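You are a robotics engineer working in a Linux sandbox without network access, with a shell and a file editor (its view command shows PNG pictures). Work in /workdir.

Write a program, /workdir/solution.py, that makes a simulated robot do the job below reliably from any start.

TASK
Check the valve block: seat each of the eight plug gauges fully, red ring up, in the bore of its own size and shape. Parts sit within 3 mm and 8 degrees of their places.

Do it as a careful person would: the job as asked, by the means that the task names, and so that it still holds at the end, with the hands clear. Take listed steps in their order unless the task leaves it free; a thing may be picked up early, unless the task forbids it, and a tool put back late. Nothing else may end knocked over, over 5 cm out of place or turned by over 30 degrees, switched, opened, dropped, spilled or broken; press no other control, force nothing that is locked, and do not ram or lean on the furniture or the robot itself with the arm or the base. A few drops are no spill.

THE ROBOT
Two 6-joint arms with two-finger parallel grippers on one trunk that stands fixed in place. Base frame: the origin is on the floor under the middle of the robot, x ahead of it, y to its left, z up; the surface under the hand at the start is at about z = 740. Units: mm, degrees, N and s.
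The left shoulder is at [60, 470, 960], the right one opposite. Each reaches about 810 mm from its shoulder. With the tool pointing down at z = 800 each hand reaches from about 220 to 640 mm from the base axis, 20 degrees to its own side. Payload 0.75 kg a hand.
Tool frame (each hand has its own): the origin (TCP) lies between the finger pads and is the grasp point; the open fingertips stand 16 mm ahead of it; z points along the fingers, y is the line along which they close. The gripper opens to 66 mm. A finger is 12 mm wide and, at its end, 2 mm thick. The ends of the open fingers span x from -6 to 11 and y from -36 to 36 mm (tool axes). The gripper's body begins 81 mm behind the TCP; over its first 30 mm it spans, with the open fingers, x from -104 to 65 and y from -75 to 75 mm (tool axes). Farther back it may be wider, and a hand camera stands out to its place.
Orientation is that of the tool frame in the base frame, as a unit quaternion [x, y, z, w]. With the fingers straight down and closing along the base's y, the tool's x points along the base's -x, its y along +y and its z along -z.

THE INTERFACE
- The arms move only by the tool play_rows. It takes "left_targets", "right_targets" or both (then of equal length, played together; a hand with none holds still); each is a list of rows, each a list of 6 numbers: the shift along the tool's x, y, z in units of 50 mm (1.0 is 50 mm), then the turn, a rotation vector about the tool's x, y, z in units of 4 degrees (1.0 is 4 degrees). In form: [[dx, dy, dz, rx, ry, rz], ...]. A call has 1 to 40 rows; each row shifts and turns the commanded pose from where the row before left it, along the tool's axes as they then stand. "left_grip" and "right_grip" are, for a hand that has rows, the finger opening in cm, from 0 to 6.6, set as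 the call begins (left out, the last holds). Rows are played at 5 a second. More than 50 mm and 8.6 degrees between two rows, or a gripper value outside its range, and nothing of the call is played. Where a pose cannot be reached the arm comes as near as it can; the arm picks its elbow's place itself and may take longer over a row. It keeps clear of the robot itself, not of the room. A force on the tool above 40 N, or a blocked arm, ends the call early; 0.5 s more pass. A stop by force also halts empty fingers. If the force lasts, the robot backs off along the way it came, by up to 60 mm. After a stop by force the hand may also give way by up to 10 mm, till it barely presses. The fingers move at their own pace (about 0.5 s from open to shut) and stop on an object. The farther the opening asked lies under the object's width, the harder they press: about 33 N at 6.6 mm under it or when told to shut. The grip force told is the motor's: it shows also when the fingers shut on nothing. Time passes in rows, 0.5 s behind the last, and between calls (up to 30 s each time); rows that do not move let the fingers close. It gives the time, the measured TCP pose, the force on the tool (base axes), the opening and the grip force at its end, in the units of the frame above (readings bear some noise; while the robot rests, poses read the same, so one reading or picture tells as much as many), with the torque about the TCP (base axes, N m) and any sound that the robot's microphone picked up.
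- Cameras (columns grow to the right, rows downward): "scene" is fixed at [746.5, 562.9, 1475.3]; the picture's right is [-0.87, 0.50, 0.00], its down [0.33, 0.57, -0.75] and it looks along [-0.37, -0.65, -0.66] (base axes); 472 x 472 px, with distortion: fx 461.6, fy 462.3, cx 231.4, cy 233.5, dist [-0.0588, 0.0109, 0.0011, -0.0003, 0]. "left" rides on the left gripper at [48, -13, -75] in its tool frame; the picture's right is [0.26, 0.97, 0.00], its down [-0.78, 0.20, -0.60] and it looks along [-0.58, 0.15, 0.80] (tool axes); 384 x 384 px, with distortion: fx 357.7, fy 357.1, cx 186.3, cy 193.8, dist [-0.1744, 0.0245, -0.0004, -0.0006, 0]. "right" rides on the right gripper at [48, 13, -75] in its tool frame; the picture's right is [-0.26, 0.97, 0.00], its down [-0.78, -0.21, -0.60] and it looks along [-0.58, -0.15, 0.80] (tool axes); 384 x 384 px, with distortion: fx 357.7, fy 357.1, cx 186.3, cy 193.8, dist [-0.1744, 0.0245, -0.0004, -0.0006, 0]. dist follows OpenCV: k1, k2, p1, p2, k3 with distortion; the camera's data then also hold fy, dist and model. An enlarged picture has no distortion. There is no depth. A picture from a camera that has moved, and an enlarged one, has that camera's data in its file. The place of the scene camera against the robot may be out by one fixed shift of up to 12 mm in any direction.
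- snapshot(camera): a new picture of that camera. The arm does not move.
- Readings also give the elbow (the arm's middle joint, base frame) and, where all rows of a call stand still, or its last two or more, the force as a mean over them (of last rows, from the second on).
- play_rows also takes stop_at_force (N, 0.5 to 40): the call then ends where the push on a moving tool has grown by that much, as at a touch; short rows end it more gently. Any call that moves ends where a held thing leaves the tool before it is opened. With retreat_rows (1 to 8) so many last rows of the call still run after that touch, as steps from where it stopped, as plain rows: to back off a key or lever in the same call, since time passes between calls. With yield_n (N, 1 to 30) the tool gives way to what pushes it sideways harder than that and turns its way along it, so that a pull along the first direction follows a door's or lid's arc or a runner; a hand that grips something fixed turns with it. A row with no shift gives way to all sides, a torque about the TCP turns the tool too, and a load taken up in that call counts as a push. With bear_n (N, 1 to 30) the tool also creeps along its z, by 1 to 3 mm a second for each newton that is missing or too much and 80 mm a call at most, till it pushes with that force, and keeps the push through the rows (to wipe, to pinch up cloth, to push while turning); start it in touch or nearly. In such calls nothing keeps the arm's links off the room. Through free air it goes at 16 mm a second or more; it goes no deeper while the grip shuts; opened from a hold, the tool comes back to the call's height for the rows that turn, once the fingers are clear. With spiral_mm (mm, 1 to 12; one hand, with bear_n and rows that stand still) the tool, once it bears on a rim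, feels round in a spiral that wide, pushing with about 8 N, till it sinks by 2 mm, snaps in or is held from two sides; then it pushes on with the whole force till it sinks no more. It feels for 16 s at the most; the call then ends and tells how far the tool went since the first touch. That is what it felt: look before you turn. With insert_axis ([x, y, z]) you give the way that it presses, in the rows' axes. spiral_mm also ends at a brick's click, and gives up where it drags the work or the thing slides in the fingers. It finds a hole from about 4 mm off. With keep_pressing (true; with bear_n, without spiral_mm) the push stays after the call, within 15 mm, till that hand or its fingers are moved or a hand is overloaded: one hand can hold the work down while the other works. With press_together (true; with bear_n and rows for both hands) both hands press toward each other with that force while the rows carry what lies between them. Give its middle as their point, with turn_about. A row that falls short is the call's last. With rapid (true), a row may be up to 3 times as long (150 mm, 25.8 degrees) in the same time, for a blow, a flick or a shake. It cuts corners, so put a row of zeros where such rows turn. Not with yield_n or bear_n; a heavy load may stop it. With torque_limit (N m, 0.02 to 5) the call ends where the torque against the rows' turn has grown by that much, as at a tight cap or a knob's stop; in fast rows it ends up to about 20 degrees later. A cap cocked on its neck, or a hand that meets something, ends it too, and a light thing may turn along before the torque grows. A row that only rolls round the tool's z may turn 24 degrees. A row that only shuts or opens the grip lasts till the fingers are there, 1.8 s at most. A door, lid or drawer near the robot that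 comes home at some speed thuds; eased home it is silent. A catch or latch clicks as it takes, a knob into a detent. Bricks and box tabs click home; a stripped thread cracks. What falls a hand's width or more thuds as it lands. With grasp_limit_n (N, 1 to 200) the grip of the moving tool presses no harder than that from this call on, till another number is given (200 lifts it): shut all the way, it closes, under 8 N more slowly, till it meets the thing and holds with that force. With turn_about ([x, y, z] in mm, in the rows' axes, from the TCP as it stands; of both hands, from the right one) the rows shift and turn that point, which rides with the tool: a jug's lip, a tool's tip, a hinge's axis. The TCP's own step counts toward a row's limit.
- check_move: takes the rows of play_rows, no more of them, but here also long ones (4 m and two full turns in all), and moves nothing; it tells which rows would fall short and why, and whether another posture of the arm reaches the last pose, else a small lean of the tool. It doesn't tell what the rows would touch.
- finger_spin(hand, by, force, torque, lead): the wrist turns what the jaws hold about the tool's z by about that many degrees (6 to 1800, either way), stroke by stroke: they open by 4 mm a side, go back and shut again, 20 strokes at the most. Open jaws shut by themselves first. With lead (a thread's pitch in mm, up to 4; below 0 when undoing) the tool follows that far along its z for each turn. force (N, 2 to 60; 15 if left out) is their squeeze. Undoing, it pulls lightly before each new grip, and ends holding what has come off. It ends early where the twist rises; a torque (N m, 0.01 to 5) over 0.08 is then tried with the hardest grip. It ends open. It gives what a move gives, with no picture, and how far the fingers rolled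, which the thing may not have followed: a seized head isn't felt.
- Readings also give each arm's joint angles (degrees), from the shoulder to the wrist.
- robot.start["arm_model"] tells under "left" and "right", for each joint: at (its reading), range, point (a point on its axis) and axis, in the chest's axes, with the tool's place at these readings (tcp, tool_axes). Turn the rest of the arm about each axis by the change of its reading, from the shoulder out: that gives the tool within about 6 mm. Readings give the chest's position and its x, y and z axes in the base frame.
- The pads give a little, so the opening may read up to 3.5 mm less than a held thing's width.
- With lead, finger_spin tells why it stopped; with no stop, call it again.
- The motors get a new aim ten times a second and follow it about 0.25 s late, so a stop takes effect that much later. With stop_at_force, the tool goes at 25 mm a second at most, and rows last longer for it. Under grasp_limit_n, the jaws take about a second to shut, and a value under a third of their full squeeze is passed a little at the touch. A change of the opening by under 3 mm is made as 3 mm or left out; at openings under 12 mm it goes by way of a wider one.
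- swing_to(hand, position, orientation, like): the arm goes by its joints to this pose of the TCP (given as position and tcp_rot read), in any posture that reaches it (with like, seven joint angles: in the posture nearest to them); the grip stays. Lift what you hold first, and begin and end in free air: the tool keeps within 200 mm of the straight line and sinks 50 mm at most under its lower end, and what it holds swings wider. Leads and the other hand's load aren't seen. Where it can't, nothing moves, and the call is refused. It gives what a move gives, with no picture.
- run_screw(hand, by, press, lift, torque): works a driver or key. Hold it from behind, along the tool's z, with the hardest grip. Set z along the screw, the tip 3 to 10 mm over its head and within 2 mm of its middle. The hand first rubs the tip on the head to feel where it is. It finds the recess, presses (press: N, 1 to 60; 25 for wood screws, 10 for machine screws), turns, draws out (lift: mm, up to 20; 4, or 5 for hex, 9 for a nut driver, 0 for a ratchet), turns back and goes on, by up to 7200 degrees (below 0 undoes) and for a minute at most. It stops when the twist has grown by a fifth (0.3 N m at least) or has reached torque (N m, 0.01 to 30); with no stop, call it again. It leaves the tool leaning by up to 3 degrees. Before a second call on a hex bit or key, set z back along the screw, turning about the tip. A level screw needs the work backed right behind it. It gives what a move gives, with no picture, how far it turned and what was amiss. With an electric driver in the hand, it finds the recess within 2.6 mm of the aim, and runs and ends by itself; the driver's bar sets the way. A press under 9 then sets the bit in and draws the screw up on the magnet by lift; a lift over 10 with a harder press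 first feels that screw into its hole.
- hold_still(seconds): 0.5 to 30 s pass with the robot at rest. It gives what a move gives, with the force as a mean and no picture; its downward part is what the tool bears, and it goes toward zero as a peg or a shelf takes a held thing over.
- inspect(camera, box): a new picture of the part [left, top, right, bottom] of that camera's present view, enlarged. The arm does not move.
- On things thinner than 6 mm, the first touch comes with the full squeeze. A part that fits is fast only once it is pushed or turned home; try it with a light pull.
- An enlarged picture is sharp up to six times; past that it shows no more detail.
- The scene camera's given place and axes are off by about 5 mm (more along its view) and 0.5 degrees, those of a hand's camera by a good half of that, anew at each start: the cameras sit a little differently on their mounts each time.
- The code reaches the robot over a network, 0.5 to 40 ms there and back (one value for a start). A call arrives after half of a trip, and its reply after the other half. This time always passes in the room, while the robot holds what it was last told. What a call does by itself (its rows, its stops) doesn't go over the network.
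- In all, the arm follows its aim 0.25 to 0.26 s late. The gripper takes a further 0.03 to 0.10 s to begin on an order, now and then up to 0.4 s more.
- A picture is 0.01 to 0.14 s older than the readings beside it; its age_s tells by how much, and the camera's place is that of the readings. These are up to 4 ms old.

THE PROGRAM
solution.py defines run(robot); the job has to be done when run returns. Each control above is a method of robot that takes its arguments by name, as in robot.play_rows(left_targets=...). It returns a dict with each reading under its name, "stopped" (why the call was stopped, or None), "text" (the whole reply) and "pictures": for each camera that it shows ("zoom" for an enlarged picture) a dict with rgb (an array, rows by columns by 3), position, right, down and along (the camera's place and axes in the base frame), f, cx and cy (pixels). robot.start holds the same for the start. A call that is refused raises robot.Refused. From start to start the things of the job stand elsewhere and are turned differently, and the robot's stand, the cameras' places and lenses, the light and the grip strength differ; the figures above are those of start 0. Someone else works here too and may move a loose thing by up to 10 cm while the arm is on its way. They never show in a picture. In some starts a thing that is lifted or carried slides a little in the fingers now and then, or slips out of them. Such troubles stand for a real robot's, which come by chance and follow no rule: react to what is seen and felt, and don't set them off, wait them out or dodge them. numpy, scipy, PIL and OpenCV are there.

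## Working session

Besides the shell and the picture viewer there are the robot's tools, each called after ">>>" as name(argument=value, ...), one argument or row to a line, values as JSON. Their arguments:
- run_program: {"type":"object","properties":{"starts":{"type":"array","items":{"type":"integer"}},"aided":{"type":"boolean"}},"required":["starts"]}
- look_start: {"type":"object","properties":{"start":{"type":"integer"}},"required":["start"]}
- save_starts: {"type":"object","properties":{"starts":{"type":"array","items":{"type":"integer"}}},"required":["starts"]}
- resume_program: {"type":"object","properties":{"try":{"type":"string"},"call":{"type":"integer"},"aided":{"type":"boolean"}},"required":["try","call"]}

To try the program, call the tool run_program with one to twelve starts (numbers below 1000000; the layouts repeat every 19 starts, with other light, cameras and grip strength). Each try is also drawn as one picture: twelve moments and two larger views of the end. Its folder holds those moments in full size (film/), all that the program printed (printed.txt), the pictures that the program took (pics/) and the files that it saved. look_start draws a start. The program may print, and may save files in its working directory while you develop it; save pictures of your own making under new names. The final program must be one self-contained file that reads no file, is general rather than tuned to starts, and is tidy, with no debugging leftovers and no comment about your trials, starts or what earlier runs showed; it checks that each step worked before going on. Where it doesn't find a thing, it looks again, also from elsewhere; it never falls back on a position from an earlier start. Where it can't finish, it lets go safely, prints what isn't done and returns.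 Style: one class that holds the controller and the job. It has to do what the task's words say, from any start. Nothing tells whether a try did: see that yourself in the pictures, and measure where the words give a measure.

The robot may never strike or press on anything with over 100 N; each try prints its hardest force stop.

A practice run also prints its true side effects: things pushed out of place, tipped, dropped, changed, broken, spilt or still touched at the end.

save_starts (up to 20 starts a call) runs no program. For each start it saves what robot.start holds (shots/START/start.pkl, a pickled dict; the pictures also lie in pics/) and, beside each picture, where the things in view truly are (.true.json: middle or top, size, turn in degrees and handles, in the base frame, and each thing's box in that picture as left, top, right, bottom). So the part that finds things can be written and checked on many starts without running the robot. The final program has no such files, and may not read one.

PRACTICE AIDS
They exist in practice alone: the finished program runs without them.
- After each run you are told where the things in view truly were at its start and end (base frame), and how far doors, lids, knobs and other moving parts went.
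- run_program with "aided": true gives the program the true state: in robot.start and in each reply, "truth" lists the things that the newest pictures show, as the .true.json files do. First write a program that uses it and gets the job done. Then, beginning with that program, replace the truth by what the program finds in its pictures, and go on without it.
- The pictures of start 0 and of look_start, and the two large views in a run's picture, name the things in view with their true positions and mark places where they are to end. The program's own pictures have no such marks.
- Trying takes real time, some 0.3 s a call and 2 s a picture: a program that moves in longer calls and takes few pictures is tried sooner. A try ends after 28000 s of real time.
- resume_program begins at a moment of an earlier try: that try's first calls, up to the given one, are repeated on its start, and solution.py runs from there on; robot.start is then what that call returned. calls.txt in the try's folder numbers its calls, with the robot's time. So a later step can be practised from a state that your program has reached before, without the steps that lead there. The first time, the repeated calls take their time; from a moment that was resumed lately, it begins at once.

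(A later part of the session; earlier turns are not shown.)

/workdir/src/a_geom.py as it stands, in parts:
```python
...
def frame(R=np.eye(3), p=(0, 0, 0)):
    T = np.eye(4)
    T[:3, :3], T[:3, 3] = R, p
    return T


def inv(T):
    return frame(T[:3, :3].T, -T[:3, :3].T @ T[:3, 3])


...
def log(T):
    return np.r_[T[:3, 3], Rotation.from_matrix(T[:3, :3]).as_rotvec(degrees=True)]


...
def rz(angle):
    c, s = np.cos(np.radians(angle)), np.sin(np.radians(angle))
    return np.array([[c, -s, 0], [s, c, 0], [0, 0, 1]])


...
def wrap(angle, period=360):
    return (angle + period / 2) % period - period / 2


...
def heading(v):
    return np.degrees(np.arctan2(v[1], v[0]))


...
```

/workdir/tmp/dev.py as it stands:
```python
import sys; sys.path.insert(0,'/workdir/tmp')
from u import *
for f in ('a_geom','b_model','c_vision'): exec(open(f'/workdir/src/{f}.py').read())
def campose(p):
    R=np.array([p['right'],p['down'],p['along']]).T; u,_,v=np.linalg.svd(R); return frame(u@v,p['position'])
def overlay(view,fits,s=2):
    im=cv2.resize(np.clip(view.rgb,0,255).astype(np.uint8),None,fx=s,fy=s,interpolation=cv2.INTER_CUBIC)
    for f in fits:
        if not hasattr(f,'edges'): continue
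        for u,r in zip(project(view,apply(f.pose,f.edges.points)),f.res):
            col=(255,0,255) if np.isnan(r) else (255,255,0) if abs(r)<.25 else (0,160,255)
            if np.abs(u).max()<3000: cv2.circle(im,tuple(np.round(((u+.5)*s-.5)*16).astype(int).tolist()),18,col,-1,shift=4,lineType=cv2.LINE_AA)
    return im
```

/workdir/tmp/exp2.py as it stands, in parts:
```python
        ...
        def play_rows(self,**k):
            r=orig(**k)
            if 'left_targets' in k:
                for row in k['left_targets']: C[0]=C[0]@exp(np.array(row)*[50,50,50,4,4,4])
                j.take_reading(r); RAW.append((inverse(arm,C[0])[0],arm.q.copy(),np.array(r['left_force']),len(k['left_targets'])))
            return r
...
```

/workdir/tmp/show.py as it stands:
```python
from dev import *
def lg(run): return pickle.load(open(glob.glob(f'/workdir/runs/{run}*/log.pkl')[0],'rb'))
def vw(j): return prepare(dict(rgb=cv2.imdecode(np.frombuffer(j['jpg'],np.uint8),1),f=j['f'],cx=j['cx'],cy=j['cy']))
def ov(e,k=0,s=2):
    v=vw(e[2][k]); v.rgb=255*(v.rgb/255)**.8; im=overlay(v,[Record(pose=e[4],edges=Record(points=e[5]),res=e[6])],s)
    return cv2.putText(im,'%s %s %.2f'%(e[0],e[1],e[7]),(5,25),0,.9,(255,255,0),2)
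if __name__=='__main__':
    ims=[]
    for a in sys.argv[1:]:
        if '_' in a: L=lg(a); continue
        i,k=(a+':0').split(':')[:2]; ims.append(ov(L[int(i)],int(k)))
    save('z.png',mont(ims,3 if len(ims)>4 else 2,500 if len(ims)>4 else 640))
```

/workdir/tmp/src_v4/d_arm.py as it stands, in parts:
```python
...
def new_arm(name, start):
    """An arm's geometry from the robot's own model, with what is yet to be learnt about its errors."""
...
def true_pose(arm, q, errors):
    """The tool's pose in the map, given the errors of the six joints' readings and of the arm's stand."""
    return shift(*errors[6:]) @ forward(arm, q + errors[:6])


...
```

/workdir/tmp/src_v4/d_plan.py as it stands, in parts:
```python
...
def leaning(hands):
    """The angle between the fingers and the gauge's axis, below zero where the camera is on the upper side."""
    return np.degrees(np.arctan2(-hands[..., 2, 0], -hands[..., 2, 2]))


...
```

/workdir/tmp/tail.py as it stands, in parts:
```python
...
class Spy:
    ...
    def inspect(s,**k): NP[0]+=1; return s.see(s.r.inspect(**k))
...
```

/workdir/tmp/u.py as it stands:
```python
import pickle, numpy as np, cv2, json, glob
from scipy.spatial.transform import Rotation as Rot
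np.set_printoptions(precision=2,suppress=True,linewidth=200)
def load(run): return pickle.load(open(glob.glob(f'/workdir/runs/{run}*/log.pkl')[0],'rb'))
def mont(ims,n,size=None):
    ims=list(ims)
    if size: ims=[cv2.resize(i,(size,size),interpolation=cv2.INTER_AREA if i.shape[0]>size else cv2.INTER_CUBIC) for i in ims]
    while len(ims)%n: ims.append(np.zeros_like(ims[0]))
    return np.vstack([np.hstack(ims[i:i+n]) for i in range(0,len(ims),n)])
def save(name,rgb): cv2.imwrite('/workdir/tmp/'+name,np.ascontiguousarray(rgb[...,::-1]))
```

View /workdir/runs/045_start73/film.png

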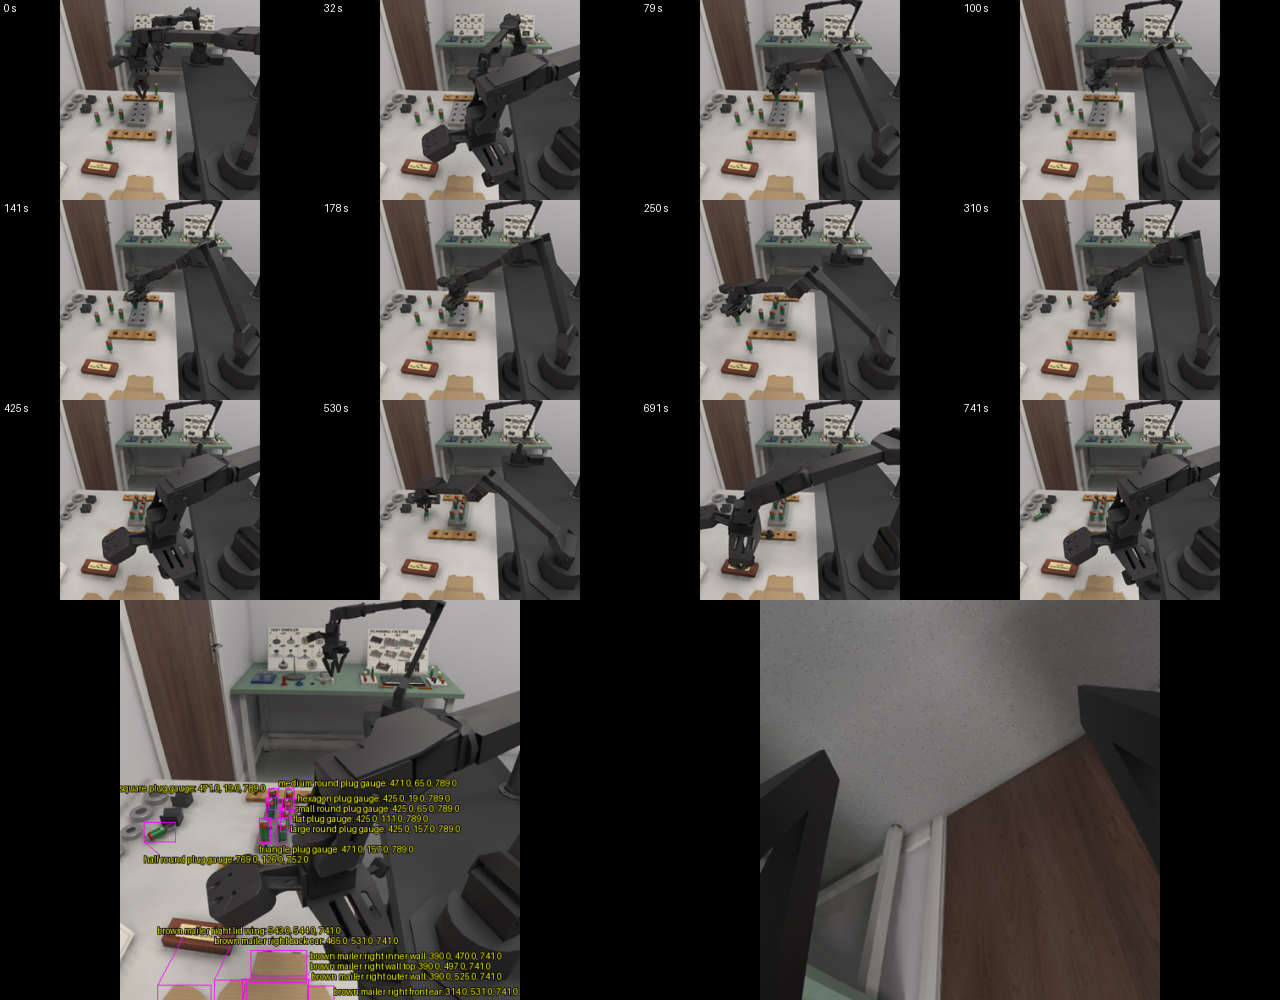

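```bash
cd /workdir/runs; awk '/^STAND/{p=1} /^SURVEY/{p=0} p' 045_start73/trace.txt | cut -c1-190; tail -12 045_start73/trace.txt | cut -c1-170
```

```text
STAND half round [495.1 204.5 740. ] t=399 c=437
    play 447 4 free tip [-0.4 -2.6 24.3 -0.2 -0.1  0.5]  
    #190 measure_grip half round n164 s0.81 c0.80 [ 0.  -0.1 -0.2 -0.1 -0.3 -0.5]
    play 452 1 stroke tip [-7.2  3.  15.8  0.4  1.4  0.1] OFF [-10.5   0.2  -0.6  -0.2  -1.4   0.1] q [-28.9  27.2 121.   -1.2 -20.2   7.2] 
    play 453 7 push tip [-12.3   5.7  15.4   1.6   3.   -0.1] OFF [-20.7   0.4  -4.3   0.1  -3.4  -0.1] q [-28.7  28.2 121.   -0.  -23.2   6. ] 
    #191 measure_grip half round n184 s0.75 c0.70 [ 8.6 -4.4  1.2 -4.  -7.6  1.8]
!! stand something is in the way of the gauge
    play 455 5 push tip [-3.8  1.4 16.2 -2.4 -4.4  1.5]  gap 22.4
STAND half round [555.  117.6 740. ] t=425 c=473
    play 476 4 free tip [-1.8 -0.2 26.1 -0.3  0.6 -0.1]  
    #201 measure_grip half round n198 s0.73 c0.67 [-0.1  0.2  0.   0.1  0.2 -0.1]
    play 481 1 stroke tip [ 3.2  1.   1.8 -0.  -0.8 -0.2] OFF [ 5.2 -1.9  1.2  0.4  0.7 -0.2] q [-16.1  59.4  60.8 -69.   70.8 120.5] 
    play 482 3 push tip [-0.8 -1.1  0.1  0.1  0.2  0.2]  
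    #202 measure_grip half round n198 s0.74 c0.68 [ 0.  -0.  -0.  -0.  -0.  -0.2]
    play 487 1 stroke tip [ 1.   0.2  0.4 -0.  -0.4  0.2]  
    #203 measure_grip half round n199 s0.76 c0.70 [ 0.1 -0.   0.  -0.  -0.1  0.3]
    play 490 1 push tip [ 0.1 -0.7  0.2 -0.  -0.2  0.6]  
    #204 measure_grip half round n198 s0.74 c0.67 [-0.1  0.   0.   0.   0.1 -0.1]
    #205 look_at_gauge None n133 s0.02 c0.02 [-3.9 -3.6  2.8 -0.7 -0.1  0. ]
!! look_at_gauge a gauge isn't where it was
STAND None [663.  105.6 740. ] t=658 c=684
    play 692 20 free  OFF [ 5.7  2.7  2.2 -0.4  0.7 -0.8] q [-28.8  42.8  76.7  -4.4  -2.5   9.2] 
    play 696 4 free tip [-1.3  2.1 19.5  0.2  0.6  0.3] OFF [ 5.2  1.8  1.7 -0.3  0.6  0.1] q [-28.9  51.9  76.1  -1.9 -11.2   7.5] 
    #276 measure_grip None n109 s0.79 c0.79 [ 0.6  0.1  0.1  0.2 -1.1 -0. ]
    play 701 1 stroke tip [-2.5 -0.2  1.7 -0.1  0.7  0.1] OFF [ 5.4 -0.   0.7 -0.   0.7 -0.2] q [-28.9  53.9  75.1  -0.2 -10.9   5.4] 
    play 702 3 push tip [ 0.7  1.5 -4.3  0.   0.1  0.4]  
    play 703 2 push tip [ 2.3  0.8 -4.3 -0.2 -0.7  0.1]  
    #277 measure_grip None n109 s0.78 c0.78 [ 0.1 -0.   0.   0.  -0.   0. ]
    play 708 1 stroke tip [-1.   0.4 -3.9  0.   0.3  0.2]  
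    #278 measure_grip None n110 s0.78 c0.78 [-0.   0.  -0.   0.   0.1  0. ]
    play 711 1 push tip [ 0.4  0.3 -4.1  0.1  0.2  0.1]  
    #279 measure_grip None n110 s0.78 c0.78 [ 0.1  0.   0.   0.  -0.1 -0. ]
    #280 look_at_gauge None n132 s0.81 c0.81 [-0.6 -0.6  0.3 -0.  -0.3 -0. ]
STAND half round [555.  117.6 740. ] t=713 c=750
    play 753 4 free tip [ 0.  -0.8 25.9 -0.1 -0.  -0.1]  
    #302 measure_grip half round n180 s0.78 c0.81 [ 0.  -0.1 -0.  -0.1 -0.2 -1.6]
    play 758 1 stroke tip [-1.5 -0.9  3.5 -0.2  0.4 -0. ]  
    play 759 3 push tip [-0.5  2.   1.2  0.1 -0.1  0.2] OFF [-3.6  2.  -3.7 -0.2 -0.1 -0.1] q [-20.1  52.2  66.8 -55.1  57.5 105.6] 
    #303 measure_grip half round n182 s0.82 c0.82 [-0.  -0.2  0.  -0.1  0.  -0.1]
    play 764 1 stroke tip [-2.3  0.3  1.7 -0.   0.6  0.3]  
    #304 measure_grip half round n182 s0.84 c0.84 [ 0. -0.  0. -0. -0. -0.]
    play 767 1 push tip [-1.8  0.3  1.4  0.   0.4  0.2]  
    #305 measure_grip half round n182 s0.84 c0.85 [-0. -0. -0. -0.  0.  0.]
    #306 look_at_gauge None n103 s0.00 c0.00 [0. 0. 0. 0. 0. 0.]
!! look_at_gauge a gauge isn't where it was
    #316 find_block block n405 s0.62 c0.98 [-0.2  1.4  1.2 -0.2 -0.2  0. ]
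    #317 sits triangle n244 s0.68 c0.82 [-0.1 -0.   0.1 -0.3  0.2  0.3]
    #318 sits hexagon n203 s0.66 c0.79 [ 0.4 -0.2  0.1 -0.2 -0.1 -0. ]
    #319 sits medium round n241 s0.65 c0.82 [ 0.2  0.1  0.3 -0.3 -0.1 -0. ]
    #320 sits large round n246 s0.67 c0.82 [ 0.3  0.3 -0.1 -0.2 -0.2  0. ]
    #321 sits flat n204 s0.66 c0.82 [ 0.  -0.6 -0.2 -0.2  0.3 -1. ]
    #322 sits small round n175 s0.75 c0.83 [ 0.   0.4  0.3  0.  -0.3 -0. ]
    #323 sits square n195 s0.69 c0.83 [-0.1  0.4  0.2  0.2 -0.1 -0.3]
    #324 add_gauge None n120 s0.81 c0.81 [ 5.7 -8.7 -0.3 -1.5  0.7 -0. ]
  block [447.   72.6 766. ] -0.0 spots 14 clutter []
  G None [773.6 101.6 745.1] tilt 91 margin 0.00 truth WRONG half round [ 5.6 -9.  -6.9] yaw 179 tilt 90
END t=738 c=794 pictures 339 cpu 60
```

```bash
cd /workdir/tmp; python3 tb.py 045_start73; cp z.png z1.png; python3 show.py 045_start73 191 204 205 305 306 280
```

```text
(no output)
```

View /workdir/tmp/z1.png

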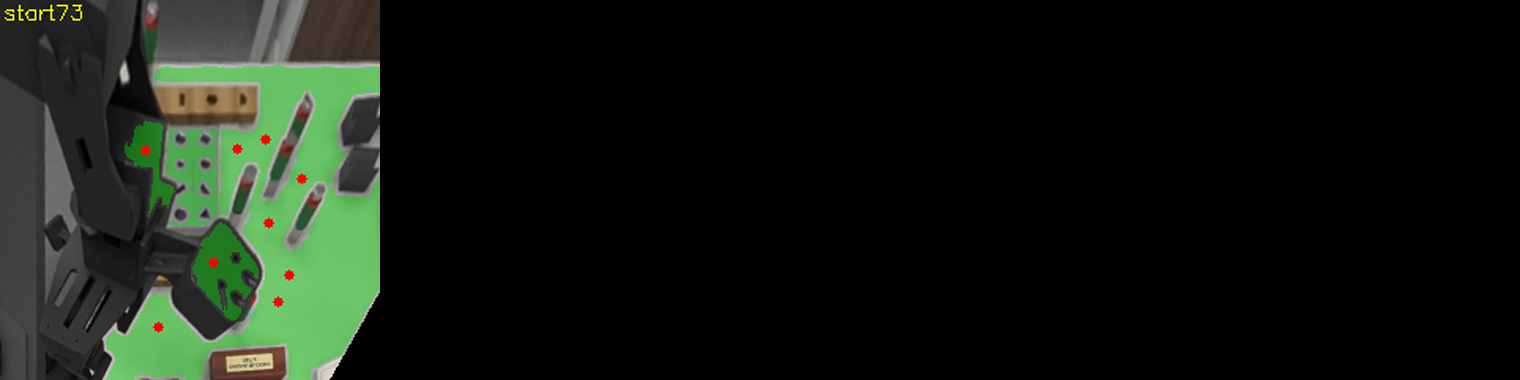

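View /workdir/tmp/z.png

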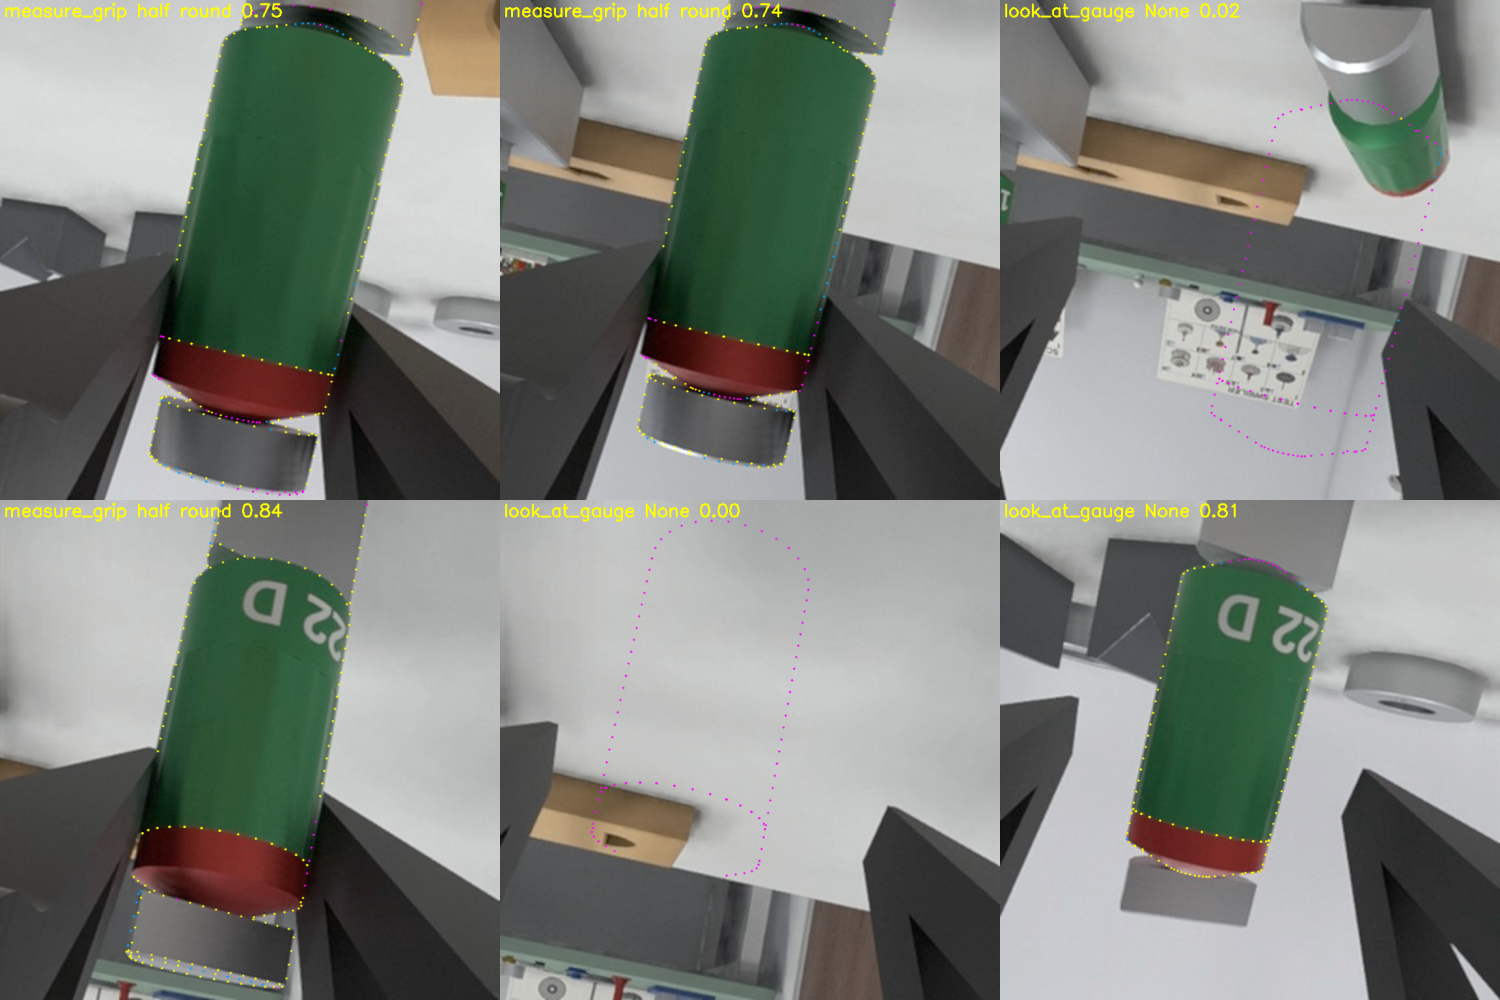

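```bash
cd /workdir/tmp; cat dev.py | head -30; cat > rel.py <<'E'
from show import *
import re
np.set_printoptions(precision=2,suppress=True,linewidth=200)
st=pickle.load(open('/workdir/shots/0/start.pkl','rb'))
ARM={n:new_arm(n,st) for n in('left','right')}
for d in sorted(glob.glob('/workdir/runs/0[34]*_start*')):
    run=d.split('/')[-1]
    if not os.path.exists(d+'/trace.txt'): continue
    T=open(d+'/trace.txt').read().split('\n')
    if not any(l.startswith('STAND') for l in T): continue
    try: L=pickle.load(open(d+'/log.pkl','rb'))
    except Exception as e: continue
    ins=False
    for l in T:
        if not l.startswith(' '): ins=l.startswith('STAND') or (ins and l.startswith('!!')); name=l
        m=re.match(r'    #(\d+) look_at_gauge None',l)
        if ins and m:
            i=int(m[1]); a,b=L[i-1],L[i]; ins=False
            k=[x[3] is not None for x in a[9]].index(True); A,B=a[9][k],b[9][k]; arm=ARM[A[0]]
            ta,tb=true_pose(arm,A[4],A[5]),true_pose(arm,B[4],A[5]); g=ta@A[3]
            print(run,a[1][:6].ljust(6),'OK ' if b[8]>.45 else 'BAD','lean %3.0f'%leaning(inv(A[3])),'tcp_h %.0f'%inv(A[3])[2,3],'roll %4.0f'%A[4][3],'ytilt %5.1f'%np.degrees(np.arcsin(ta[2,1])),'move',log(inv(ta)@tb)[:3],'tilt',log(frame(rz(heading(g[:3,0]))).T@frame(g[:3,:3]))[3:5],'flat az %4.0f'%wrap(heading(g[:3,0])-heading(ta[:3,1])+90))
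E
python3 rel.py
```

```text
import sys; sys.path.insert(0,'/workdir/tmp')
from u import *
for f in ('a_geom','b_model','c_vision'): exec(open(f'/workdir/src/{f}.py').read())
def campose(p):
    R=np.array([p['right'],p['down'],p['along']]).T; u,_,v=np.linalg.svd(R); return frame(u@v,p['position'])
def overlay(view,fits,s=2):
    im=cv2.resize(np.clip(view.rgb,0,255).astype(np.uint8),None,fx=s,fy=s,interpolation=cv2.INTER_CUBIC)
    for f in fits:
        if not hasattr(f,'edges'): continue
        for u,r in zip(project(view,apply(f.pose,f.edges.points)),f.res):
            col=(255,0,255) if np.isnan(r) else (255,255,0) if abs(r)<.25 else (0,160,255)
            if np.abs(u).max()<3000: cv2.circle(im,tuple(np.round(((u+.5)*s-.5)*16).astype(int).tolist()),18,col,-1,shift=4,lineType=cv2.LINE_AA)
    return imTraceback (most recent call last):
  File "/workdir/tmp/rel.py", line 5, in <module>
    ARM={n:new_arm(n,st) for n in('left','right')}
           ^^^^^^^
NameError: name 'new_arm' is not defined
```

```bash
cd /workdir/tmp; sed -i "s#^import re#import re\nfor f in ('d_arm','d_plan'): exec(open(f'/workdir/src/{f}.py').read())#" rel.py; python3 rel.py 2>&1 | cut -c1-170
```

```text
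Traceback (most recent call last):
  File "/workdir/tmp/rel.py", line 9, in <module>
    if not os.path.exists(d+'/trace.txt'): continue
           ^^
NameError: name 'os' is not defined. Did you mean: 'ov'? Or did you forget to import 'os'?
```

```bash
cd /workdir/tmp; sed -i "s#^import re#import re,os#" rel.py; python3 rel.py 2>&1 | cut -c1-170
```

```text
031_start14 flat   OK  lean  45 tcp_h 69 roll    5 ytilt  -0.3 move [-0.56  1.12  0.35] tilt [-0.44  0.23] flat az  -15
031_start16 half r OK  lean  45 tcp_h 71 roll   -0 ytilt  -0.4 move [-0.27  0.21  0.09] tilt [0.04 0.01] flat az -171
031_start5 square OK  lean  36 tcp_h 69 roll  -11 ytilt  -0.1 move [1.97 0.   0.18] tilt [ 0.26 -0.15] flat az  -65
031_start5 large  OK  lean  58 tcp_h 71 roll   -2 ytilt   0.8 move [-1.62  0.06  0.69] tilt [ 0.21 -0.  ] flat az  -45
032_start19 half r BAD lean  52 tcp_h 69 roll    3 ytilt  -0.5 move [-2.11  0.1   0.21] tilt [-0.15  0.26] flat az   16
032_start19 square OK  lean   0 tcp_h 69 roll    1 ytilt  -0.3 move [ 0.34 -0.15  1.03] tilt [-0.13 -0.14] flat az    0
032_start19 small  OK  lean  45 tcp_h 72 roll  -33 ytilt   0.5 move [ 1.83 -0.9   2.43] tilt [-0.11  0.31] flat az  -35
032_start19 None   OK  lean  65 tcp_h 64 roll    4 ytilt   0.2 move [-1.56  0.82  0.24] tilt [-0.07  0.19] flat az    5
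032_start21 half r OK  lean  37 tcp_h 68 roll   10 ytilt   0.6 move [ 0.71 -0.22  0.3 ] tilt [ 0.06 -0.04] flat az   90
032_start26 triang OK  lean  45 tcp_h 69 roll   42 ytilt   0.5 move [0.08 0.29 0.48] tilt [-0.21  0.17] flat az  -10
032_start26 square OK  lean  11 tcp_h 73 roll   -0 ytilt   0.0 move [1.05 0.29 1.92] tilt [0.07 0.16] flat az   52
032_start31 flat   OK  lean  45 tcp_h 71 roll    3 ytilt   0.4 move [-0.23 -0.05  0.09] tilt [0.01 0.05] flat az  -45
032_start34 half r OK  lean  25 tcp_h 70 roll   -1 ytilt   0.3 move [ 0.2  -0.19  0.13] tilt [-0.22  0.07] flat az  -15
032_start37 square OK  lean  10 tcp_h 71 roll    2 ytilt   0.1 move [-0.31  1.05  0.29] tilt [0.01 0.07] flat az   20
032_start37 small  OK  lean  53 tcp_h 76 roll    3 ytilt   0.1 move [-0.46 -0.11  0.42] tilt [-0.03 -0.16] flat az   40
035_start10 half r OK  lean  25 tcp_h 69 roll    5 ytilt   0.2 move [ 1.3  -0.12  0.39] tilt [0.29 0.14] flat az -110
035_start10 None   OK  lean  64 tcp_h 69 roll  -24 ytilt   0.0 move [-1.23  0.73  0.18] tilt [ 0.01 -0.34] flat az    0
035_start19 half r OK  lean  53 tcp_h 71 roll  -76 ytilt   0.0 move [0.23 0.9  0.18] tilt [ 0.04 -0.02] flat az   14
035_start19 square OK  lean   6 tcp_h 71 roll   -2 ytilt   0.3 move [ 1.24 -0.5   1.04] tilt [-0.15  0.02] flat az  -80
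035_start19 small  OK  lean  44 tcp_h 73 roll  -32 ytilt   0.9 move [ 0.25 -1.34  1.3 ] tilt [-0.54 -0.52] flat az  -45
035_start26 triang OK  lean  45 tcp_h 70 roll   42 ytilt  -0.5 move [1.37 0.44 1.76] tilt [0.13 0.13] flat az  -10
035_start26 square OK  lean  11 tcp_h 73 roll    3 ytilt  -0.6 move [0.41 0.68 0.82] tilt [-0.25 -0.18] flat az   35
035_start26 small  OK  lean  63 tcp_h 74 roll   -6 ytilt  -0.7 move [ 1.19 -0.29  0.34] tilt [-0.18 -0.04] flat az  -45
035_start31 square OK  lean  34 tcp_h 71 roll  -34 ytilt   0.6 move [ 0.86 -0.26  1.22] tilt [-0.08 -0.22] flat az  125
035_start31 flat   OK  lean  45 tcp_h 74 roll  -26 ytilt   0.4 move [0.42 0.01 0.14] tilt [0.05 0.13] flat az  -44
035_start31 None   OK  lean  65 tcp_h 66 roll    4 ytilt  -0.3 move [-0.41 -0.58 -0.26] tilt [-0.16 -0.14] flat az    0
035_start6 half r OK  lean  46 tcp_h 70 roll    2 ytilt   0.1 move [0.8  0.69 0.15] tilt [-0.13 -0.23] flat az  175
035_start6 small  OK  lean  45 tcp_h 69 roll   12 ytilt  -0.5 move [0.32 1.05 0.1 ] tilt [-0.29 -0.33] flat az   65
036_start38 half r OK  lean  55 tcp_h 71 roll    1 ytilt   0.1 move [0.   2.15 0.35] tilt [0.1  0.04] flat az   15
036_start38 small  OK  lean  56 tcp_h 71 roll    1 ytilt  -0.3 move [-0.72 -0.59  0.36] tilt [ 0.02 -0.14] flat az  -45
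036_start38 square OK  lean  25 tcp_h 72 roll    1 ytilt   0.5 move [0.83 0.76 1.09] tilt [0.01 0.03] flat az   -1
036_start39 None   OK  lean  65 tcp_h 66 roll   11 ytilt   0.3 move [-0.13 -1.01  0.4 ] tilt [-0.06 -0.37] flat az    5
036_start40 half r OK  lean  34 tcp_h 70 roll  -24 ytilt   0.6 move [ 0.46 -0.04  0.88] tilt [ 0.09 -0.01] flat az   84
036_start41 None   OK  lean  64 tcp_h 65 roll   -3 ytilt  -0.7 move [-0.21  0.    0.22] tilt [-0.04 -0.06] flat az    1
036_start41 square OK  lean  15 tcp_h 71 roll   -1 ytilt  -0.3 move [0.1  0.13 0.17] tilt [-0.15  0.08] flat az   15
036_start41 None   OK  lean  66 tcp_h 65 roll   -1 ytilt  -0.2 move [-0.44  0.49  0.23] tilt [-0.12  0.3 ] flat az   10
036_start41 half r OK  lean  12 tcp_h 70 roll    4 ytilt  -0.1 move [ 0.19 -0.08  0.47] tilt [-0.14  0.25] flat az -166
036_start42 None   OK  lean  57 tcp_h 67 roll   -4 ytilt  -0.4 move [-0.14  0.55  0.21] tilt [-0.4   0.07] flat az    0
036_start42 None   OK  lean  59 tcp_h 68 roll   -6 ytilt   0.2 move [-1.12  0.18  0.68] tilt [-0.01  0.12] flat az   -0
036_start43 None   OK  lean  65 tcp_h 66 roll    7 ytilt   0.9 move [-1.89  1.19  0.15] tilt [0.54 0.11] flat az   -5
036_start43 None   OK  lean  65 tcp_h 65 roll    6 ytilt   0.7 move [-0.29 -0.21  0.15] tilt [-0.02 -0.35] flat az  -10
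036_start43 large  BAD lean  53 tcp_h 77 roll  -48 ytilt   0.4 move [ 0.47  1.2  -0.11] tilt [0.44 0.22] flat az   40
036_start44 half r OK  lean  46 tcp_h 69 roll   -1 ytilt  -0.9 move [-0.98  0.21  0.75] tilt [0.09 0.41] flat az  170
036_start44 small  OK  lean  45 tcp_h 72 roll   24 ytilt   0.4 move [1.29 0.65 1.31] tilt [0.08 0.02] flat az   40
036_start44 None   OK  lean  64 tcp_h 67 roll   -0 ytilt  -0.3 move [1.03 2.81 0.24] tilt [-0.15 -0.4 ] flat az    5
036_start45 triang OK  lean  45 tcp_h 71 roll   33 ytilt   0.2 move [ 0.32 -0.03  1.23] tilt [-0.04  0.18] flat az  -10
036_start45 None   OK  lean  57 tcp_h 67 roll    1 ytilt   0.0 move [-1.08 -0.21  0.36] tilt [0.01 0.33] flat az   -5
036_start45 None   OK  lean  58 tcp_h 66 roll   -1 ytilt   0.1 move [-1.39  1.52  0.52] tilt [ 0.02 -0.18] flat az    0
036_start45 square OK  lean  21 tcp_h 71 roll   -2 ytilt   0.2 move [0.35 0.61 0.26] tilt [0.17 0.09] flat az  -85
036_start45 small  OK  lean  65 tcp_h 71 roll   -0 ytilt  -0.9 move [-0.31  0.06  0.18] tilt [ 0.13 -0.08] flat az -180
037_start43 None   OK  lean  64 tcp_h 65 roll    8 ytilt  -0.0 move [-1.42 -0.06  0.17] tilt [0.08 0.4 ] flat az   10
037_start43 None   OK  lean  65 tcp_h 65 roll    3 ytilt  -0.3 move [-1.75  1.98  0.37] tilt [-0.03  0.21] flat az   -0
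037_start43 square OK  lean  37 tcp_h 70 roll    3 ytilt  -0.6 move [0.03 1.15 0.4 ] tilt [-0.29  0.19] flat az   20
037_start43 None   OK  lean  73 tcp_h 65 roll   76 ytilt   0.7 move [-0.52  0.98 -0.31] tilt [-0.11  0.18] flat az  -25
038_start46 flat   OK  lean  52 tcp_h 69 roll  -25 ytilt  -0.2 move [ 1.13  0.45 -0.31] tilt [0.4  0.25] flat az  119
038_start46 None   OK  lean  72 tcp_h 65 roll   54 ytilt  -0.7 move [-0.57 -0.05  0.13] tilt [0.1  0.38] flat az   20
038_start47 None   OK  lean  62 tcp_h 66 roll   -2 ytilt   0.2 move [-0.28  0.01  0.75] tilt [ 0.13 -0.08] flat az    5
038_start47 hexago OK  lean  45 tcp_h 70 roll  -44 ytilt   0.4 move [ 0.31 -0.34  0.12] tilt [ 0.38 -0.15] flat az  -53
038_start48 half r OK  lean  19 tcp_h 71 roll   -6 ytilt   0.2 move [-0.34 -0.78  2.13] tilt [-0.03 -0.38] flat az  -98
038_start48 square OK  lean  10 tcp_h 70 roll   -0 ytilt   0.4 move [1.14 0.04 0.92] tilt [-0.13 -0.06] flat az  175
038_start48 None   OK  lean  57 tcp_h 68 roll   -4 ytilt  -0.6 move [-1.47  0.66  0.22] tilt [ 0.07 -0.05] flat az    0
038_start50 flat   OK  lean  44 tcp_h 71 roll  -28 ytilt   0.7 move [ 0.25 -0.9   1.53] tilt [-0.03 -0.  ] flat az  -26
038_start51 None   OK  lean  65 tcp_h 65 roll   -7 ytilt   0.2 move [-0.58 -0.6   0.53] tilt [-0.   -0.13] flat az   -5
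038_start51 square OK  lean  11 tcp_h 72 roll   -5 ytilt   0.3 move [0.91 0.2  1.13] tilt [-0.   -0.21] flat az    5
040_start40 half r OK  lean  37 tcp_h 69 roll  -23 ytilt   0.8 move [0.25 0.07 0.68] tilt [-0.02 -0.16] flat az   90
040_start40 None   OK  lean  64 tcp_h 65 roll  -48 ytilt   0.1 move [ 0.86  1.02 -0.12] tilt [ 0.17 -0.03] flat az    5
040_start54 half r OK  lean  45 tcp_h 73 roll   33 ytilt  -0.4 move [ 0.29 -0.23  0.27] tilt [ 0.09 -0.02] flat az -173
040_start55 half r OK  lean  31 tcp_h 69 roll  -35 ytilt   2.9 move [-0.02 -0.13  0.48] tilt [-0.34 -0.1 ] flat az -150
040_start55 small  OK  lean  54 tcp_h 72 roll   -1 ytilt   2.6 move [-0.5   0.26  0.69] tilt [-0.   0.3] flat az -115
040_start56 square OK  lean  11 tcp_h 70 roll   -1 ytilt   0.6 move [-0.16  0.39  0.03] tilt [ 0.08 -0.02] flat az   31
040_start56 small  OK  lean  52 tcp_h 69 roll  -61 ytilt   0.2 move [0.66 1.1  0.14] tilt [ 0.05 -0.14] flat az   45
040_start57 half r OK  lean  45 tcp_h 70 roll   45 ytilt  -0.3 move [0.77 0.88 1.37] tilt [0.15 0.16] flat az   20
040_start57 small  OK  lean  54 tcp_h 69 roll    5 ytilt  -0.4 move [-1.39 -0.02  0.92] tilt [0.14 0.05] flat az  -45
040_start57 square OK  lean  11 tcp_h 72 roll   -3 ytilt   0.2 move [ 1.9  -0.76  1.84] tilt [-0.04 -0.27] flat az   -0
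040_start58 None   OK  lean  65 tcp_h 64 roll   -6 ytilt   0.2 move [-0.68  0.09  0.51] tilt [ 0.14 -0.24] flat az   -5
043_start59 half r OK  lean  41 tcp_h 68 roll    5 ytilt   0.2 move [ 0.38  1.78 -0.05] tilt [ 0.08 -0.12] flat az   90
043_start60 square OK  lean  10 tcp_h 71 roll    1 ytilt   1.1 move [0.92 0.16 0.47] tilt [0.08 0.01] flat az   10
043_start62 square OK  lean  37 tcp_h 67 roll   -5 ytilt   0.5 move [0.64 0.67 0.5 ] tilt [0.15 0.  ] flat az  -71
043_start62 large  OK  lean  56 tcp_h 76 roll  -51 ytilt   0.3 move [ 0.31  1.15 -0.94] tilt [0.24 0.31] flat az   40
044_start43 square OK  lean  37 tcp_h 68 roll   -6 ytilt  -0.8 move [0.52 0.9  0.31] tilt [-0.21  0.  ] flat az   15
044_start43 large  OK  lean  57 tcp_h 76 roll  -50 ytilt   1.1 move [ 0.23  0.68 -0.3 ] tilt [0.46 0.43] flat az   40
044_start43 hexago OK  lean  28 tcp_h 69 roll    9 ytilt  -0.1 move [0.   0.18 0.33] tilt [0.01 0.06] flat az   25
044_start43 hexago OK  lean  35 tcp_h 71 roll  -17 ytilt   0.7 move [ 0.72 -0.45  1.57] tilt [-0.03 -0.41] flat az   48
044_start43 hexago OK  lean  34 tcp_h 70 roll  -16 ytilt  -0.3 move [ 0.48 -0.6   0.9 ] tilt [-0.04 -0.22] flat az  -87
044_start63 half r OK  lean  45 tcp_h 70 roll    4 ytilt  -0.3 move [0.48 0.44 0.05] tilt [-0.09 -0.11] flat az  175
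044_start63 small  OK  lean  45 tcp_h 70 roll   39 ytilt  -0.1 move [-0.46  1.17  0.31] tilt [0.15 0.01] flat az   40
044_start64 small  OK  lean  55 tcp_h 74 roll   54 ytilt   0.8 move [ 0.14 -1.35  0.1 ] tilt [-0.01  0.22] flat az  -35
044_start64 triang OK  lean  45 tcp_h 72 roll   33 ytilt   0.7 move [-0.05  0.38  0.63] tilt [0.01 0.13] flat az  -10
044_start64 None   OK  lean  65 tcp_h 66 roll   -4 ytilt  -0.8 move [-0.55  0.92  0.62] tilt [-0.14  0.05] flat az   -4
044_start64 square OK  lean  19 tcp_h 72 roll   -7 ytilt  -0.2 move [-0.33  0.14  0.22] tilt [-0.1   0.08] flat az    9
044_start65 flat   OK  lean  52 tcp_h 71 roll  -25 ytilt   0.6 move [ 0.87 -0.3   0.69] tilt [ 0.28 -0.23] flat az  129
044_start66 hexago OK  lean  44 tcp_h 71 roll  -33 ytilt  -0.2 move [ 1.07 -0.41  0.64] tilt [-0.17 -0.41] flat az  -51
044_start67 half r OK  lean  25 tcp_h 71 roll  -16 ytilt   0.9 move [ 0.21 -0.1   0.24] tilt [-0.01 -0.15] flat az  -96
044_start67 square OK  lean  10 tcp_h 70 roll   -1 ytilt  -0.3 move [-0.09  0.58  0.7 ] tilt [-0.05 -0.05] flat az   -5
044_start69 flat   OK  lean  45 tcp_h 68 roll  -27 ytilt   0.6 move [ 0.14 -0.12 -0.12] tilt [ 0.19 -0.36] flat az  134
044_start70 None   OK  lean  70 tcp_h 64 roll  -19 ytilt  -1.0 move [-0.81 -0.5   0.82] tilt [-0.11  0.15] flat az  -10
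044_start70 square OK  lean   7 tcp_h 71 roll   -3 ytilt  -0.5 move [-0.28  0.72  0.53] tilt [0.17 0.18] flat az  160
044_start71 flat   OK  lean  45 tcp_h 73 roll   55 ytilt   0.4 move [ 0.05 -0.26  0.23] tilt [-0.04 -0.27] flat az  165
045_start43 square OK  lean  37 tcp_h 71 roll   -1 ytilt  -0.7 move [-1.41  0.71  0.12] tilt [0.03 0.23] flat az   20
045_start43 large  OK  lean  56 tcp_h 73 roll  -48 ytilt  -0.0 move [ 1.58 -0.69  0.47] tilt [0.16 0.98] flat az   35
045_start64 small  OK  lean  55 tcp_h 72 roll   54 ytilt  -0.1 move [ 0.11 -1.27 -0.01] tilt [-0.13  0.44] flat az  -35
045_start64 triang OK  lean  43 tcp_h 71 roll   31 ytilt  -0.0 move [0.12 0.21 0.45] tilt [-0.12  0.25] flat az  -13
045_start64 square OK  lean  20 tcp_h 73 roll    0 ytilt   0.2 move [-0.19  0.18  0.61] tilt [-0.2  -0.02] flat az   30
045_start67 square OK  lean  10 tcp_h 70 roll   -1 ytilt   0.2 move [-0.15 -0.56  0.36] tilt [ 0.19 -0.12] flat az   -5
045_start67 half r OK  lean  25 tcp_h 72 roll  -11 ytilt   0.0 move [0.49 0.02 0.32] tilt [ 0.03 -0.01] flat az  -90
045_start71 flat   OK  lean  44 tcp_h 68 roll   26 ytilt  -0.4 move [-0.12 -0.36  0.24] tilt [-0.2  -0.26] flat az  160
045_start72 half r OK  lean  25 tcp_h 71 roll  -15 ytilt   0.3 move [0.84 0.19 1.24] tilt [-0.19  0.31] flat az  -81
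045_start72 None   OK  lean  65 tcp_h 66 roll   -0 ytilt  -0.3 move [-1.08  1.3   0.21] tilt [-0.1   0.05] flat az    0
045_start72 flat   OK  lean  16 tcp_h 71 roll    9 ytilt  -0.4 move [-0.54  1.06  1.56] tilt [-0.18 -0.17] flat az -166
045_start73 half r BAD lean  61 tcp_h 71 roll  -70 ytilt   0.0 move [ 0.17  0.49 -0.09] tilt [-0.05 -0.22] flat az -152
045_start73 None   OK  lean  64 tcp_h 66 roll   -1 ytilt   0.1 move [-0.27  1.26  0.1 ] tilt [0.15 0.24] flat az   -0
045_start73 half r BAD lean  45 tcp_h 71 roll  -55 ytilt   0.1 move [ 1.44 -0.81  1.01] tilt [0.02 0.38] flat az  -15
045_start74 half r OK  lean  30 tcp_h 71 roll   30 ytilt  -0.6 move [-0.03  0.14  0.7 ] tilt [ 0.1  -0.03] flat az -150
045_start74 small  OK  lean  52 tcp_h 69 roll   -3 ytilt   1.1 move [-1.36 -0.28  0.76] tilt [ 0.24 -0.12] flat az  -19
045_start75 square OK  lean  20 tcp_h 72 roll    0 ytilt  -0.1 move [0.37 0.35 0.71] tilt [-0.23 -0.13] flat az   25
045_start75 small  OK  lean  52 tcp_h 69 roll    2 ytilt   0.9 move [-0.02 -0.38  0.48] tilt [-0.25 -0.36] flat az   45
```

```bash
cd /workdir/runs/045_start73; sed -n '486,494p;764,771p' calls.txt | cut -c1-260; python3 - <<'E'
import pickle,numpy as np
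np.set_printoptions(precision=2,suppress=True,linewidth=200)
S=pickle.load(open('str.pkl','rb'))
for s in S:
    if 476<=s[0]<=495 or 696<=s[0]<=713 or 753<=s[0]<=770: print(s[0],s[2],'aim-q',s[5]-s[4],'F',s[8])
E
grep -n "play 76[89]\|play 49[12]" trace.txt; ls ../032_start19/ | head; grep -n -A14 "^STAND half" ../032_start19/trace.txt | cut -c1-150 | head -24
```

```text
486 440.4 s swing_to
487 441.4 s hold_still
488 441.4 s inspect
489 442.2 s swing_to
490 443.2 s hold_still
491 443.3 s inspect
492 445.1 s play_rows
493 445.1 s inspect
494 447.1 s play_rows
764 727.5 s hold_still
765 727.6 s inspect
766 728.4 s swing_to
767 729.4 s hold_still
768 729.4 s inspect
769 731.2 s play_rows
770 731.2 s inspect
771 733.0 s play_rows
476 None aim-q [ 0.04  0.86 -0.43 -0.11 -0.13  0.26] F [-8.4, 2.3, 2.6]
481 0.85 aim-q [ 0.21  0.71 -0.52 -0.53 -0.1   0.3 ] F [-8.7, 2.4, 3.0]
482 0 aim-q [ 0.04  1.21 -0.38  0.01 -0.2   0.62] F [-13.2, 4.3, 8.0]
487 0.85 aim-q [ 0.26  0.87 -0.59 -0.23  0.09  0.35] F [-9.0, 2.3, 3.7]
490 0 aim-q [ 0.23  0.79 -0.33 -0.05  0.    0.35] F [-7.1, 1.5, 4.0]
696 None aim-q [-0.31  0.86 -0.43  0.11 -0.13  0.26] F [-5.6, 1.9, 2.8]
701 0.85 aim-q [ 0.23  0.69 -0.49 -0.1  -0.32  0.35] F [-8.5, 2.4, 4.4]
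702 0 aim-q [ 0.2   0.72 -0.1   1.13 -0.39 -0.81] F [-6.9, 4.4, 5.4]
703 0 aim-q [-0.03  1.11  0.27  0.02  0.2   0.  ] F [-5.3, 2.7, 6.3]
708 0.85 aim-q [ 0.25  0.79 -0.42  0.36 -0.27 -0.17] F [-9.9, 4.4, 3.3]
711 0 aim-q [ 0.25  0.72 -0.09  0.25 -0.36 -0.16] F [-9.7, 3.6, 4.3]
753 None aim-q [ 0.04  0.85  0.43 -0.11 -0.13  0.26] F [2.4, 0.3, 2.5]
758 0.85 aim-q [ 0.23  0.7   0.41 -0.35 -0.04  0.29] F [0.9, -0.8, 1.8]
759 0 aim-q [ 0.1   1.16  0.24 -0.35 -0.5   0.92] F [-11.1, 4.1, 6.3]
764 0.85 aim-q [ 0.23  0.85  0.33 -0.41  0.17  0.44] F [0.1, -0.2, 1.3]
767 0 aim-q [ 0.22  0.94  0.32 -0.28  0.05  0.39] F [-1.2, -0.4, 3.8]
calls.txt
film
film.png
log.pkl
pics
printed.txt
solution.py
str.pkl
trace.txt
103:STAND half round [ 360.6 -116.9  740. ] t=90 c=92
104-    play 95 4 free tip [-0.  -1.7 25.2 -0.  -0.2 -0.3]  
105-    #77 measure_grip half round n174 s0.83 c0.83 [ 0. -0. -0. -0.  0. -0.]
106-    play 100 1 stroke tip [ 0.9  0.5  8.6  0.1 -0.2  0.4]  
107-    play 101 5 push tip [13.5 -5.1 11.1 -1.4 -2.6  0.4] OFF [-18.3  -0.6  -0.6   0.1  -2.9  -0.7] q [ 50.3  26.3 127.6   2.7 -27.1   1.8] 
108-    #78 measure_grip half round n174 s0.85 c0.83 [ 0.  -0.   0.  -0.  -0.  -0.1]
109-    play 106 1 stroke tip [-0.1  0.2 13.2 -0.2  0.3  0.2]  
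110-    #79 measure_grip half round n171 s0.84 c0.83 [ 0.  0. -0.  0.  0.  0.]
111-    play 109 1 push tip [ 0.3  0.4 10.7 -0.1  0.3  0.2]  
112-    #80 measure_grip half round n170 s0.83 c0.83 [-0.  0. -0.  0.  0. -0.]
113-    #81 look_at_gauge None n97 s0.07 c0.07 [ 4.3 -1.2 -2.1  0.1  0.3 -0. ]
114-!! look_at_gauge a gauge isn't where it was
115-SURVEY t=108 c=112
116-    #82 find_block block n794 s0.66 c0.54 [ 0.2  0.3  0.5 -0.3 -0.2  0. ]
117-    #83 sits triangle n256 s0.64 c0.83 [-0.5  0.1 -0.1  0.3  0.  -0. ]
```

```bash
cd /workdir; cat > solution.py <<'E'
import numpy as np
def run(robot):
    def tr(r,tag):
        for t in r.get('truth',[]) or []:
            if 'half' in t['name']: print(tag,{k:v for k,v in t.items() if k not in('name','box','size')})
    r=robot.inspect(camera='left',box=[0,0,384,384]); tr(r,'before'); print(r['left_position'],r['left_joint angles'],r['left_force'])
    r=robot.play_rows(left_targets=[[0]*6]*6,left_grip=4.8); tr(r,'after'); print(r['left_position'],r['left_joint angles'],r['left_force'])
E
```

```text
(no output)
```

>>> resume_program(
  try="045_start73",
  call=491,
  aided=true,
)

```text
start 73: the program crashed; ended at 443 s after 1 calls; force stops 0; side effects: plug gauge half round is still touched; picture: runs/046_start73/film.png
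truly, at the start (base frame, mm): square plug gauge middle [286.0, 273.0, 781.0], turned -125.0 degrees; small round plug gauge middle [533.0, 346.0, 781.0], turned -65.0 degrees; triangle plug gauge middle [598.0, 91.0, 781.0], turned -58.0 degrees; large round plug gauge middle [530.0, 148.0, 781.0], turned 25.0 degrees; medium round plug gauge middle [367.0, -124.0, 781.0], turned 117.0 degrees; flat plug gauge middle [330.0, 53.0, 781.0], turned -134.0 degrees; hexagon plug gauge middle [644.0, 179.0, 781.0], turned -79.0 degrees; half round plug gauge middle [626.0, 31.0, 781.0], turned 62.0 degrees; gauge holder middle [458.0, -67.0, 748.0], turned -90.0 degrees; gauge holder middle [458.0, 243.0, 748.0], turned -90.0 degrees; valve block middle [448.0, 88.0, 753.0], turned -90.0 degrees; brown mailer right inner wall middle [390.0, 470.0, 741.0], turned to 0.0 degrees (shut 90.0, open 0.0); gauge block case middle [553.0, 428.0, 752.0], turned -4.0 degrees; brown mailer right wall top middle [390.0, 497.0, 741.0], turned to 0.0 degrees (shut 90.0, open 0.0); brown mailer right outer wall middle [390.0, 525.0, 741.0], turned to -0.0 degrees (shut 90.0, open 0.0); brown mailer right back ear middle [465.0, 531.0, 741.0], turned to 0.0 degrees (shut 90.0, open 0.0)
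truly, at the end (base frame, mm): square plug gauge middle [471.0, 19.0, 789.0], turned 120.0 degrees; small round plug gauge middle [425.0, 65.0, 789.0], turned -110.0 degrees; triangle plug gauge middle [471.0, 157.0, 789.0], turned -50.0 degrees; large round plug gauge middle [425.0, 157.0, 789.0], turned 16.0 degrees; medium round plug gauge middle [471.0, 65.0, 789.0], turned 133.0 degrees; hexagon plug gauge middle [425.0, 19.0, 789.0], turned -70.0 degrees; half round plug gauge middle [556.0, 135.0, 781.0], turned 20.0 degrees; valve block middle [448.0, 88.0, 753.0], turned -90.0 degrees; gauge holder middle [457.0, 244.0, 748.0], turned -90.0 degrees; vee block middle [758.0, 68.0, 757.0], turned -86.0 degrees; gauge holder middle [458.0, -67.0, 748.0], turned -90.0 degrees; vee block middle [763.0, -22.0, 757.0], turned -97.0 degrees; gauge block case middle [553.0, 428.0, 752.0], turned -4.0 degrees; setting ring middle [851.0, 129.0, 748.0], turned -86.0 degrees; setting ring middle [857.0, 208.0, 747.0], turned -104.0 degrees; setting ring middle [863.0, 46.0, 749.0], turned -69.0 degrees
truly, parts that move: brown mailer right inner wall turns from 90 (shut) to 0 (open) degrees: 0 at the start, 0 to 0 on the way, 0 at the end; brown mailer right wall top turns from 90 (shut) to 0 (open) degrees: 0 at the start, 0 to 0 on the way, 0 at the end; brown mailer right outer wall turns from 90 (shut) to 0 (open) degrees: -0 at the start, -0 to -0 on the way, -0 at the end; brown mailer right back ear turns from 90 (shut) to 0 (open) degrees: 0 at the start, 0 to 0 on the way, 0 at the end; brown mailer right front ear turns from 90 (shut) to 0 (open) degrees: -0 at the start, -0 to -0 on the way, -0 at the end; brown mailer back wall turns from 90 (shut) to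 0 (open) degrees: -0 at the start, -0 to -0 on the way, -0 at the end; brown mailer right lid wing turns from 90 (shut) to 0 (open) degrees: 0 at the start, 0 to 0 on the way, 0 at the end
before {'centre': [556.0, 135.0, 781.0], 'yaw': 20.0, 'tilt': 0, 'foot_top_z': [740.0, 822.0]}
Traceback (most recent call last):
  File "solution.py", line 6, in run
    r=robot.inspect(camera='left',box=[0,0,384,384]); tr(r,'before'); print(r['left_position'],r['left_joint angles'],r['left_force'])
                                                                            ~^^^^^^^^^^^^^^^^^
KeyError: 'left_position'
```

```bash
cd /workdir; cat > solution.py <<'E'
import numpy as np
def run(robot):
    def tr(tag):
        r=robot.inspect(camera='left',box=[0,0,384,384])
        print(tag,[{k:v for k,v in t.items() if k not in('name','box','size')} for t in r.get('truth',[]) or [] if 'half' in t['name']])
    def pr(r): print(r['left_position'],r['left_joint angles'],r['left_force'],r['left_finger_gap'])
    pr(robot.hold_still(seconds=.5)); tr('before')
    for g in (2.6,3.0,4.8):
        pr(robot.play_rows(left_targets=[[0]*6]*1,left_grip=g)); tr(g)
E
ls runs/046_start73/pics
```

```text
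532_zoom.json
532_zoom.png
533_zoom.json
533_zoom.png
```

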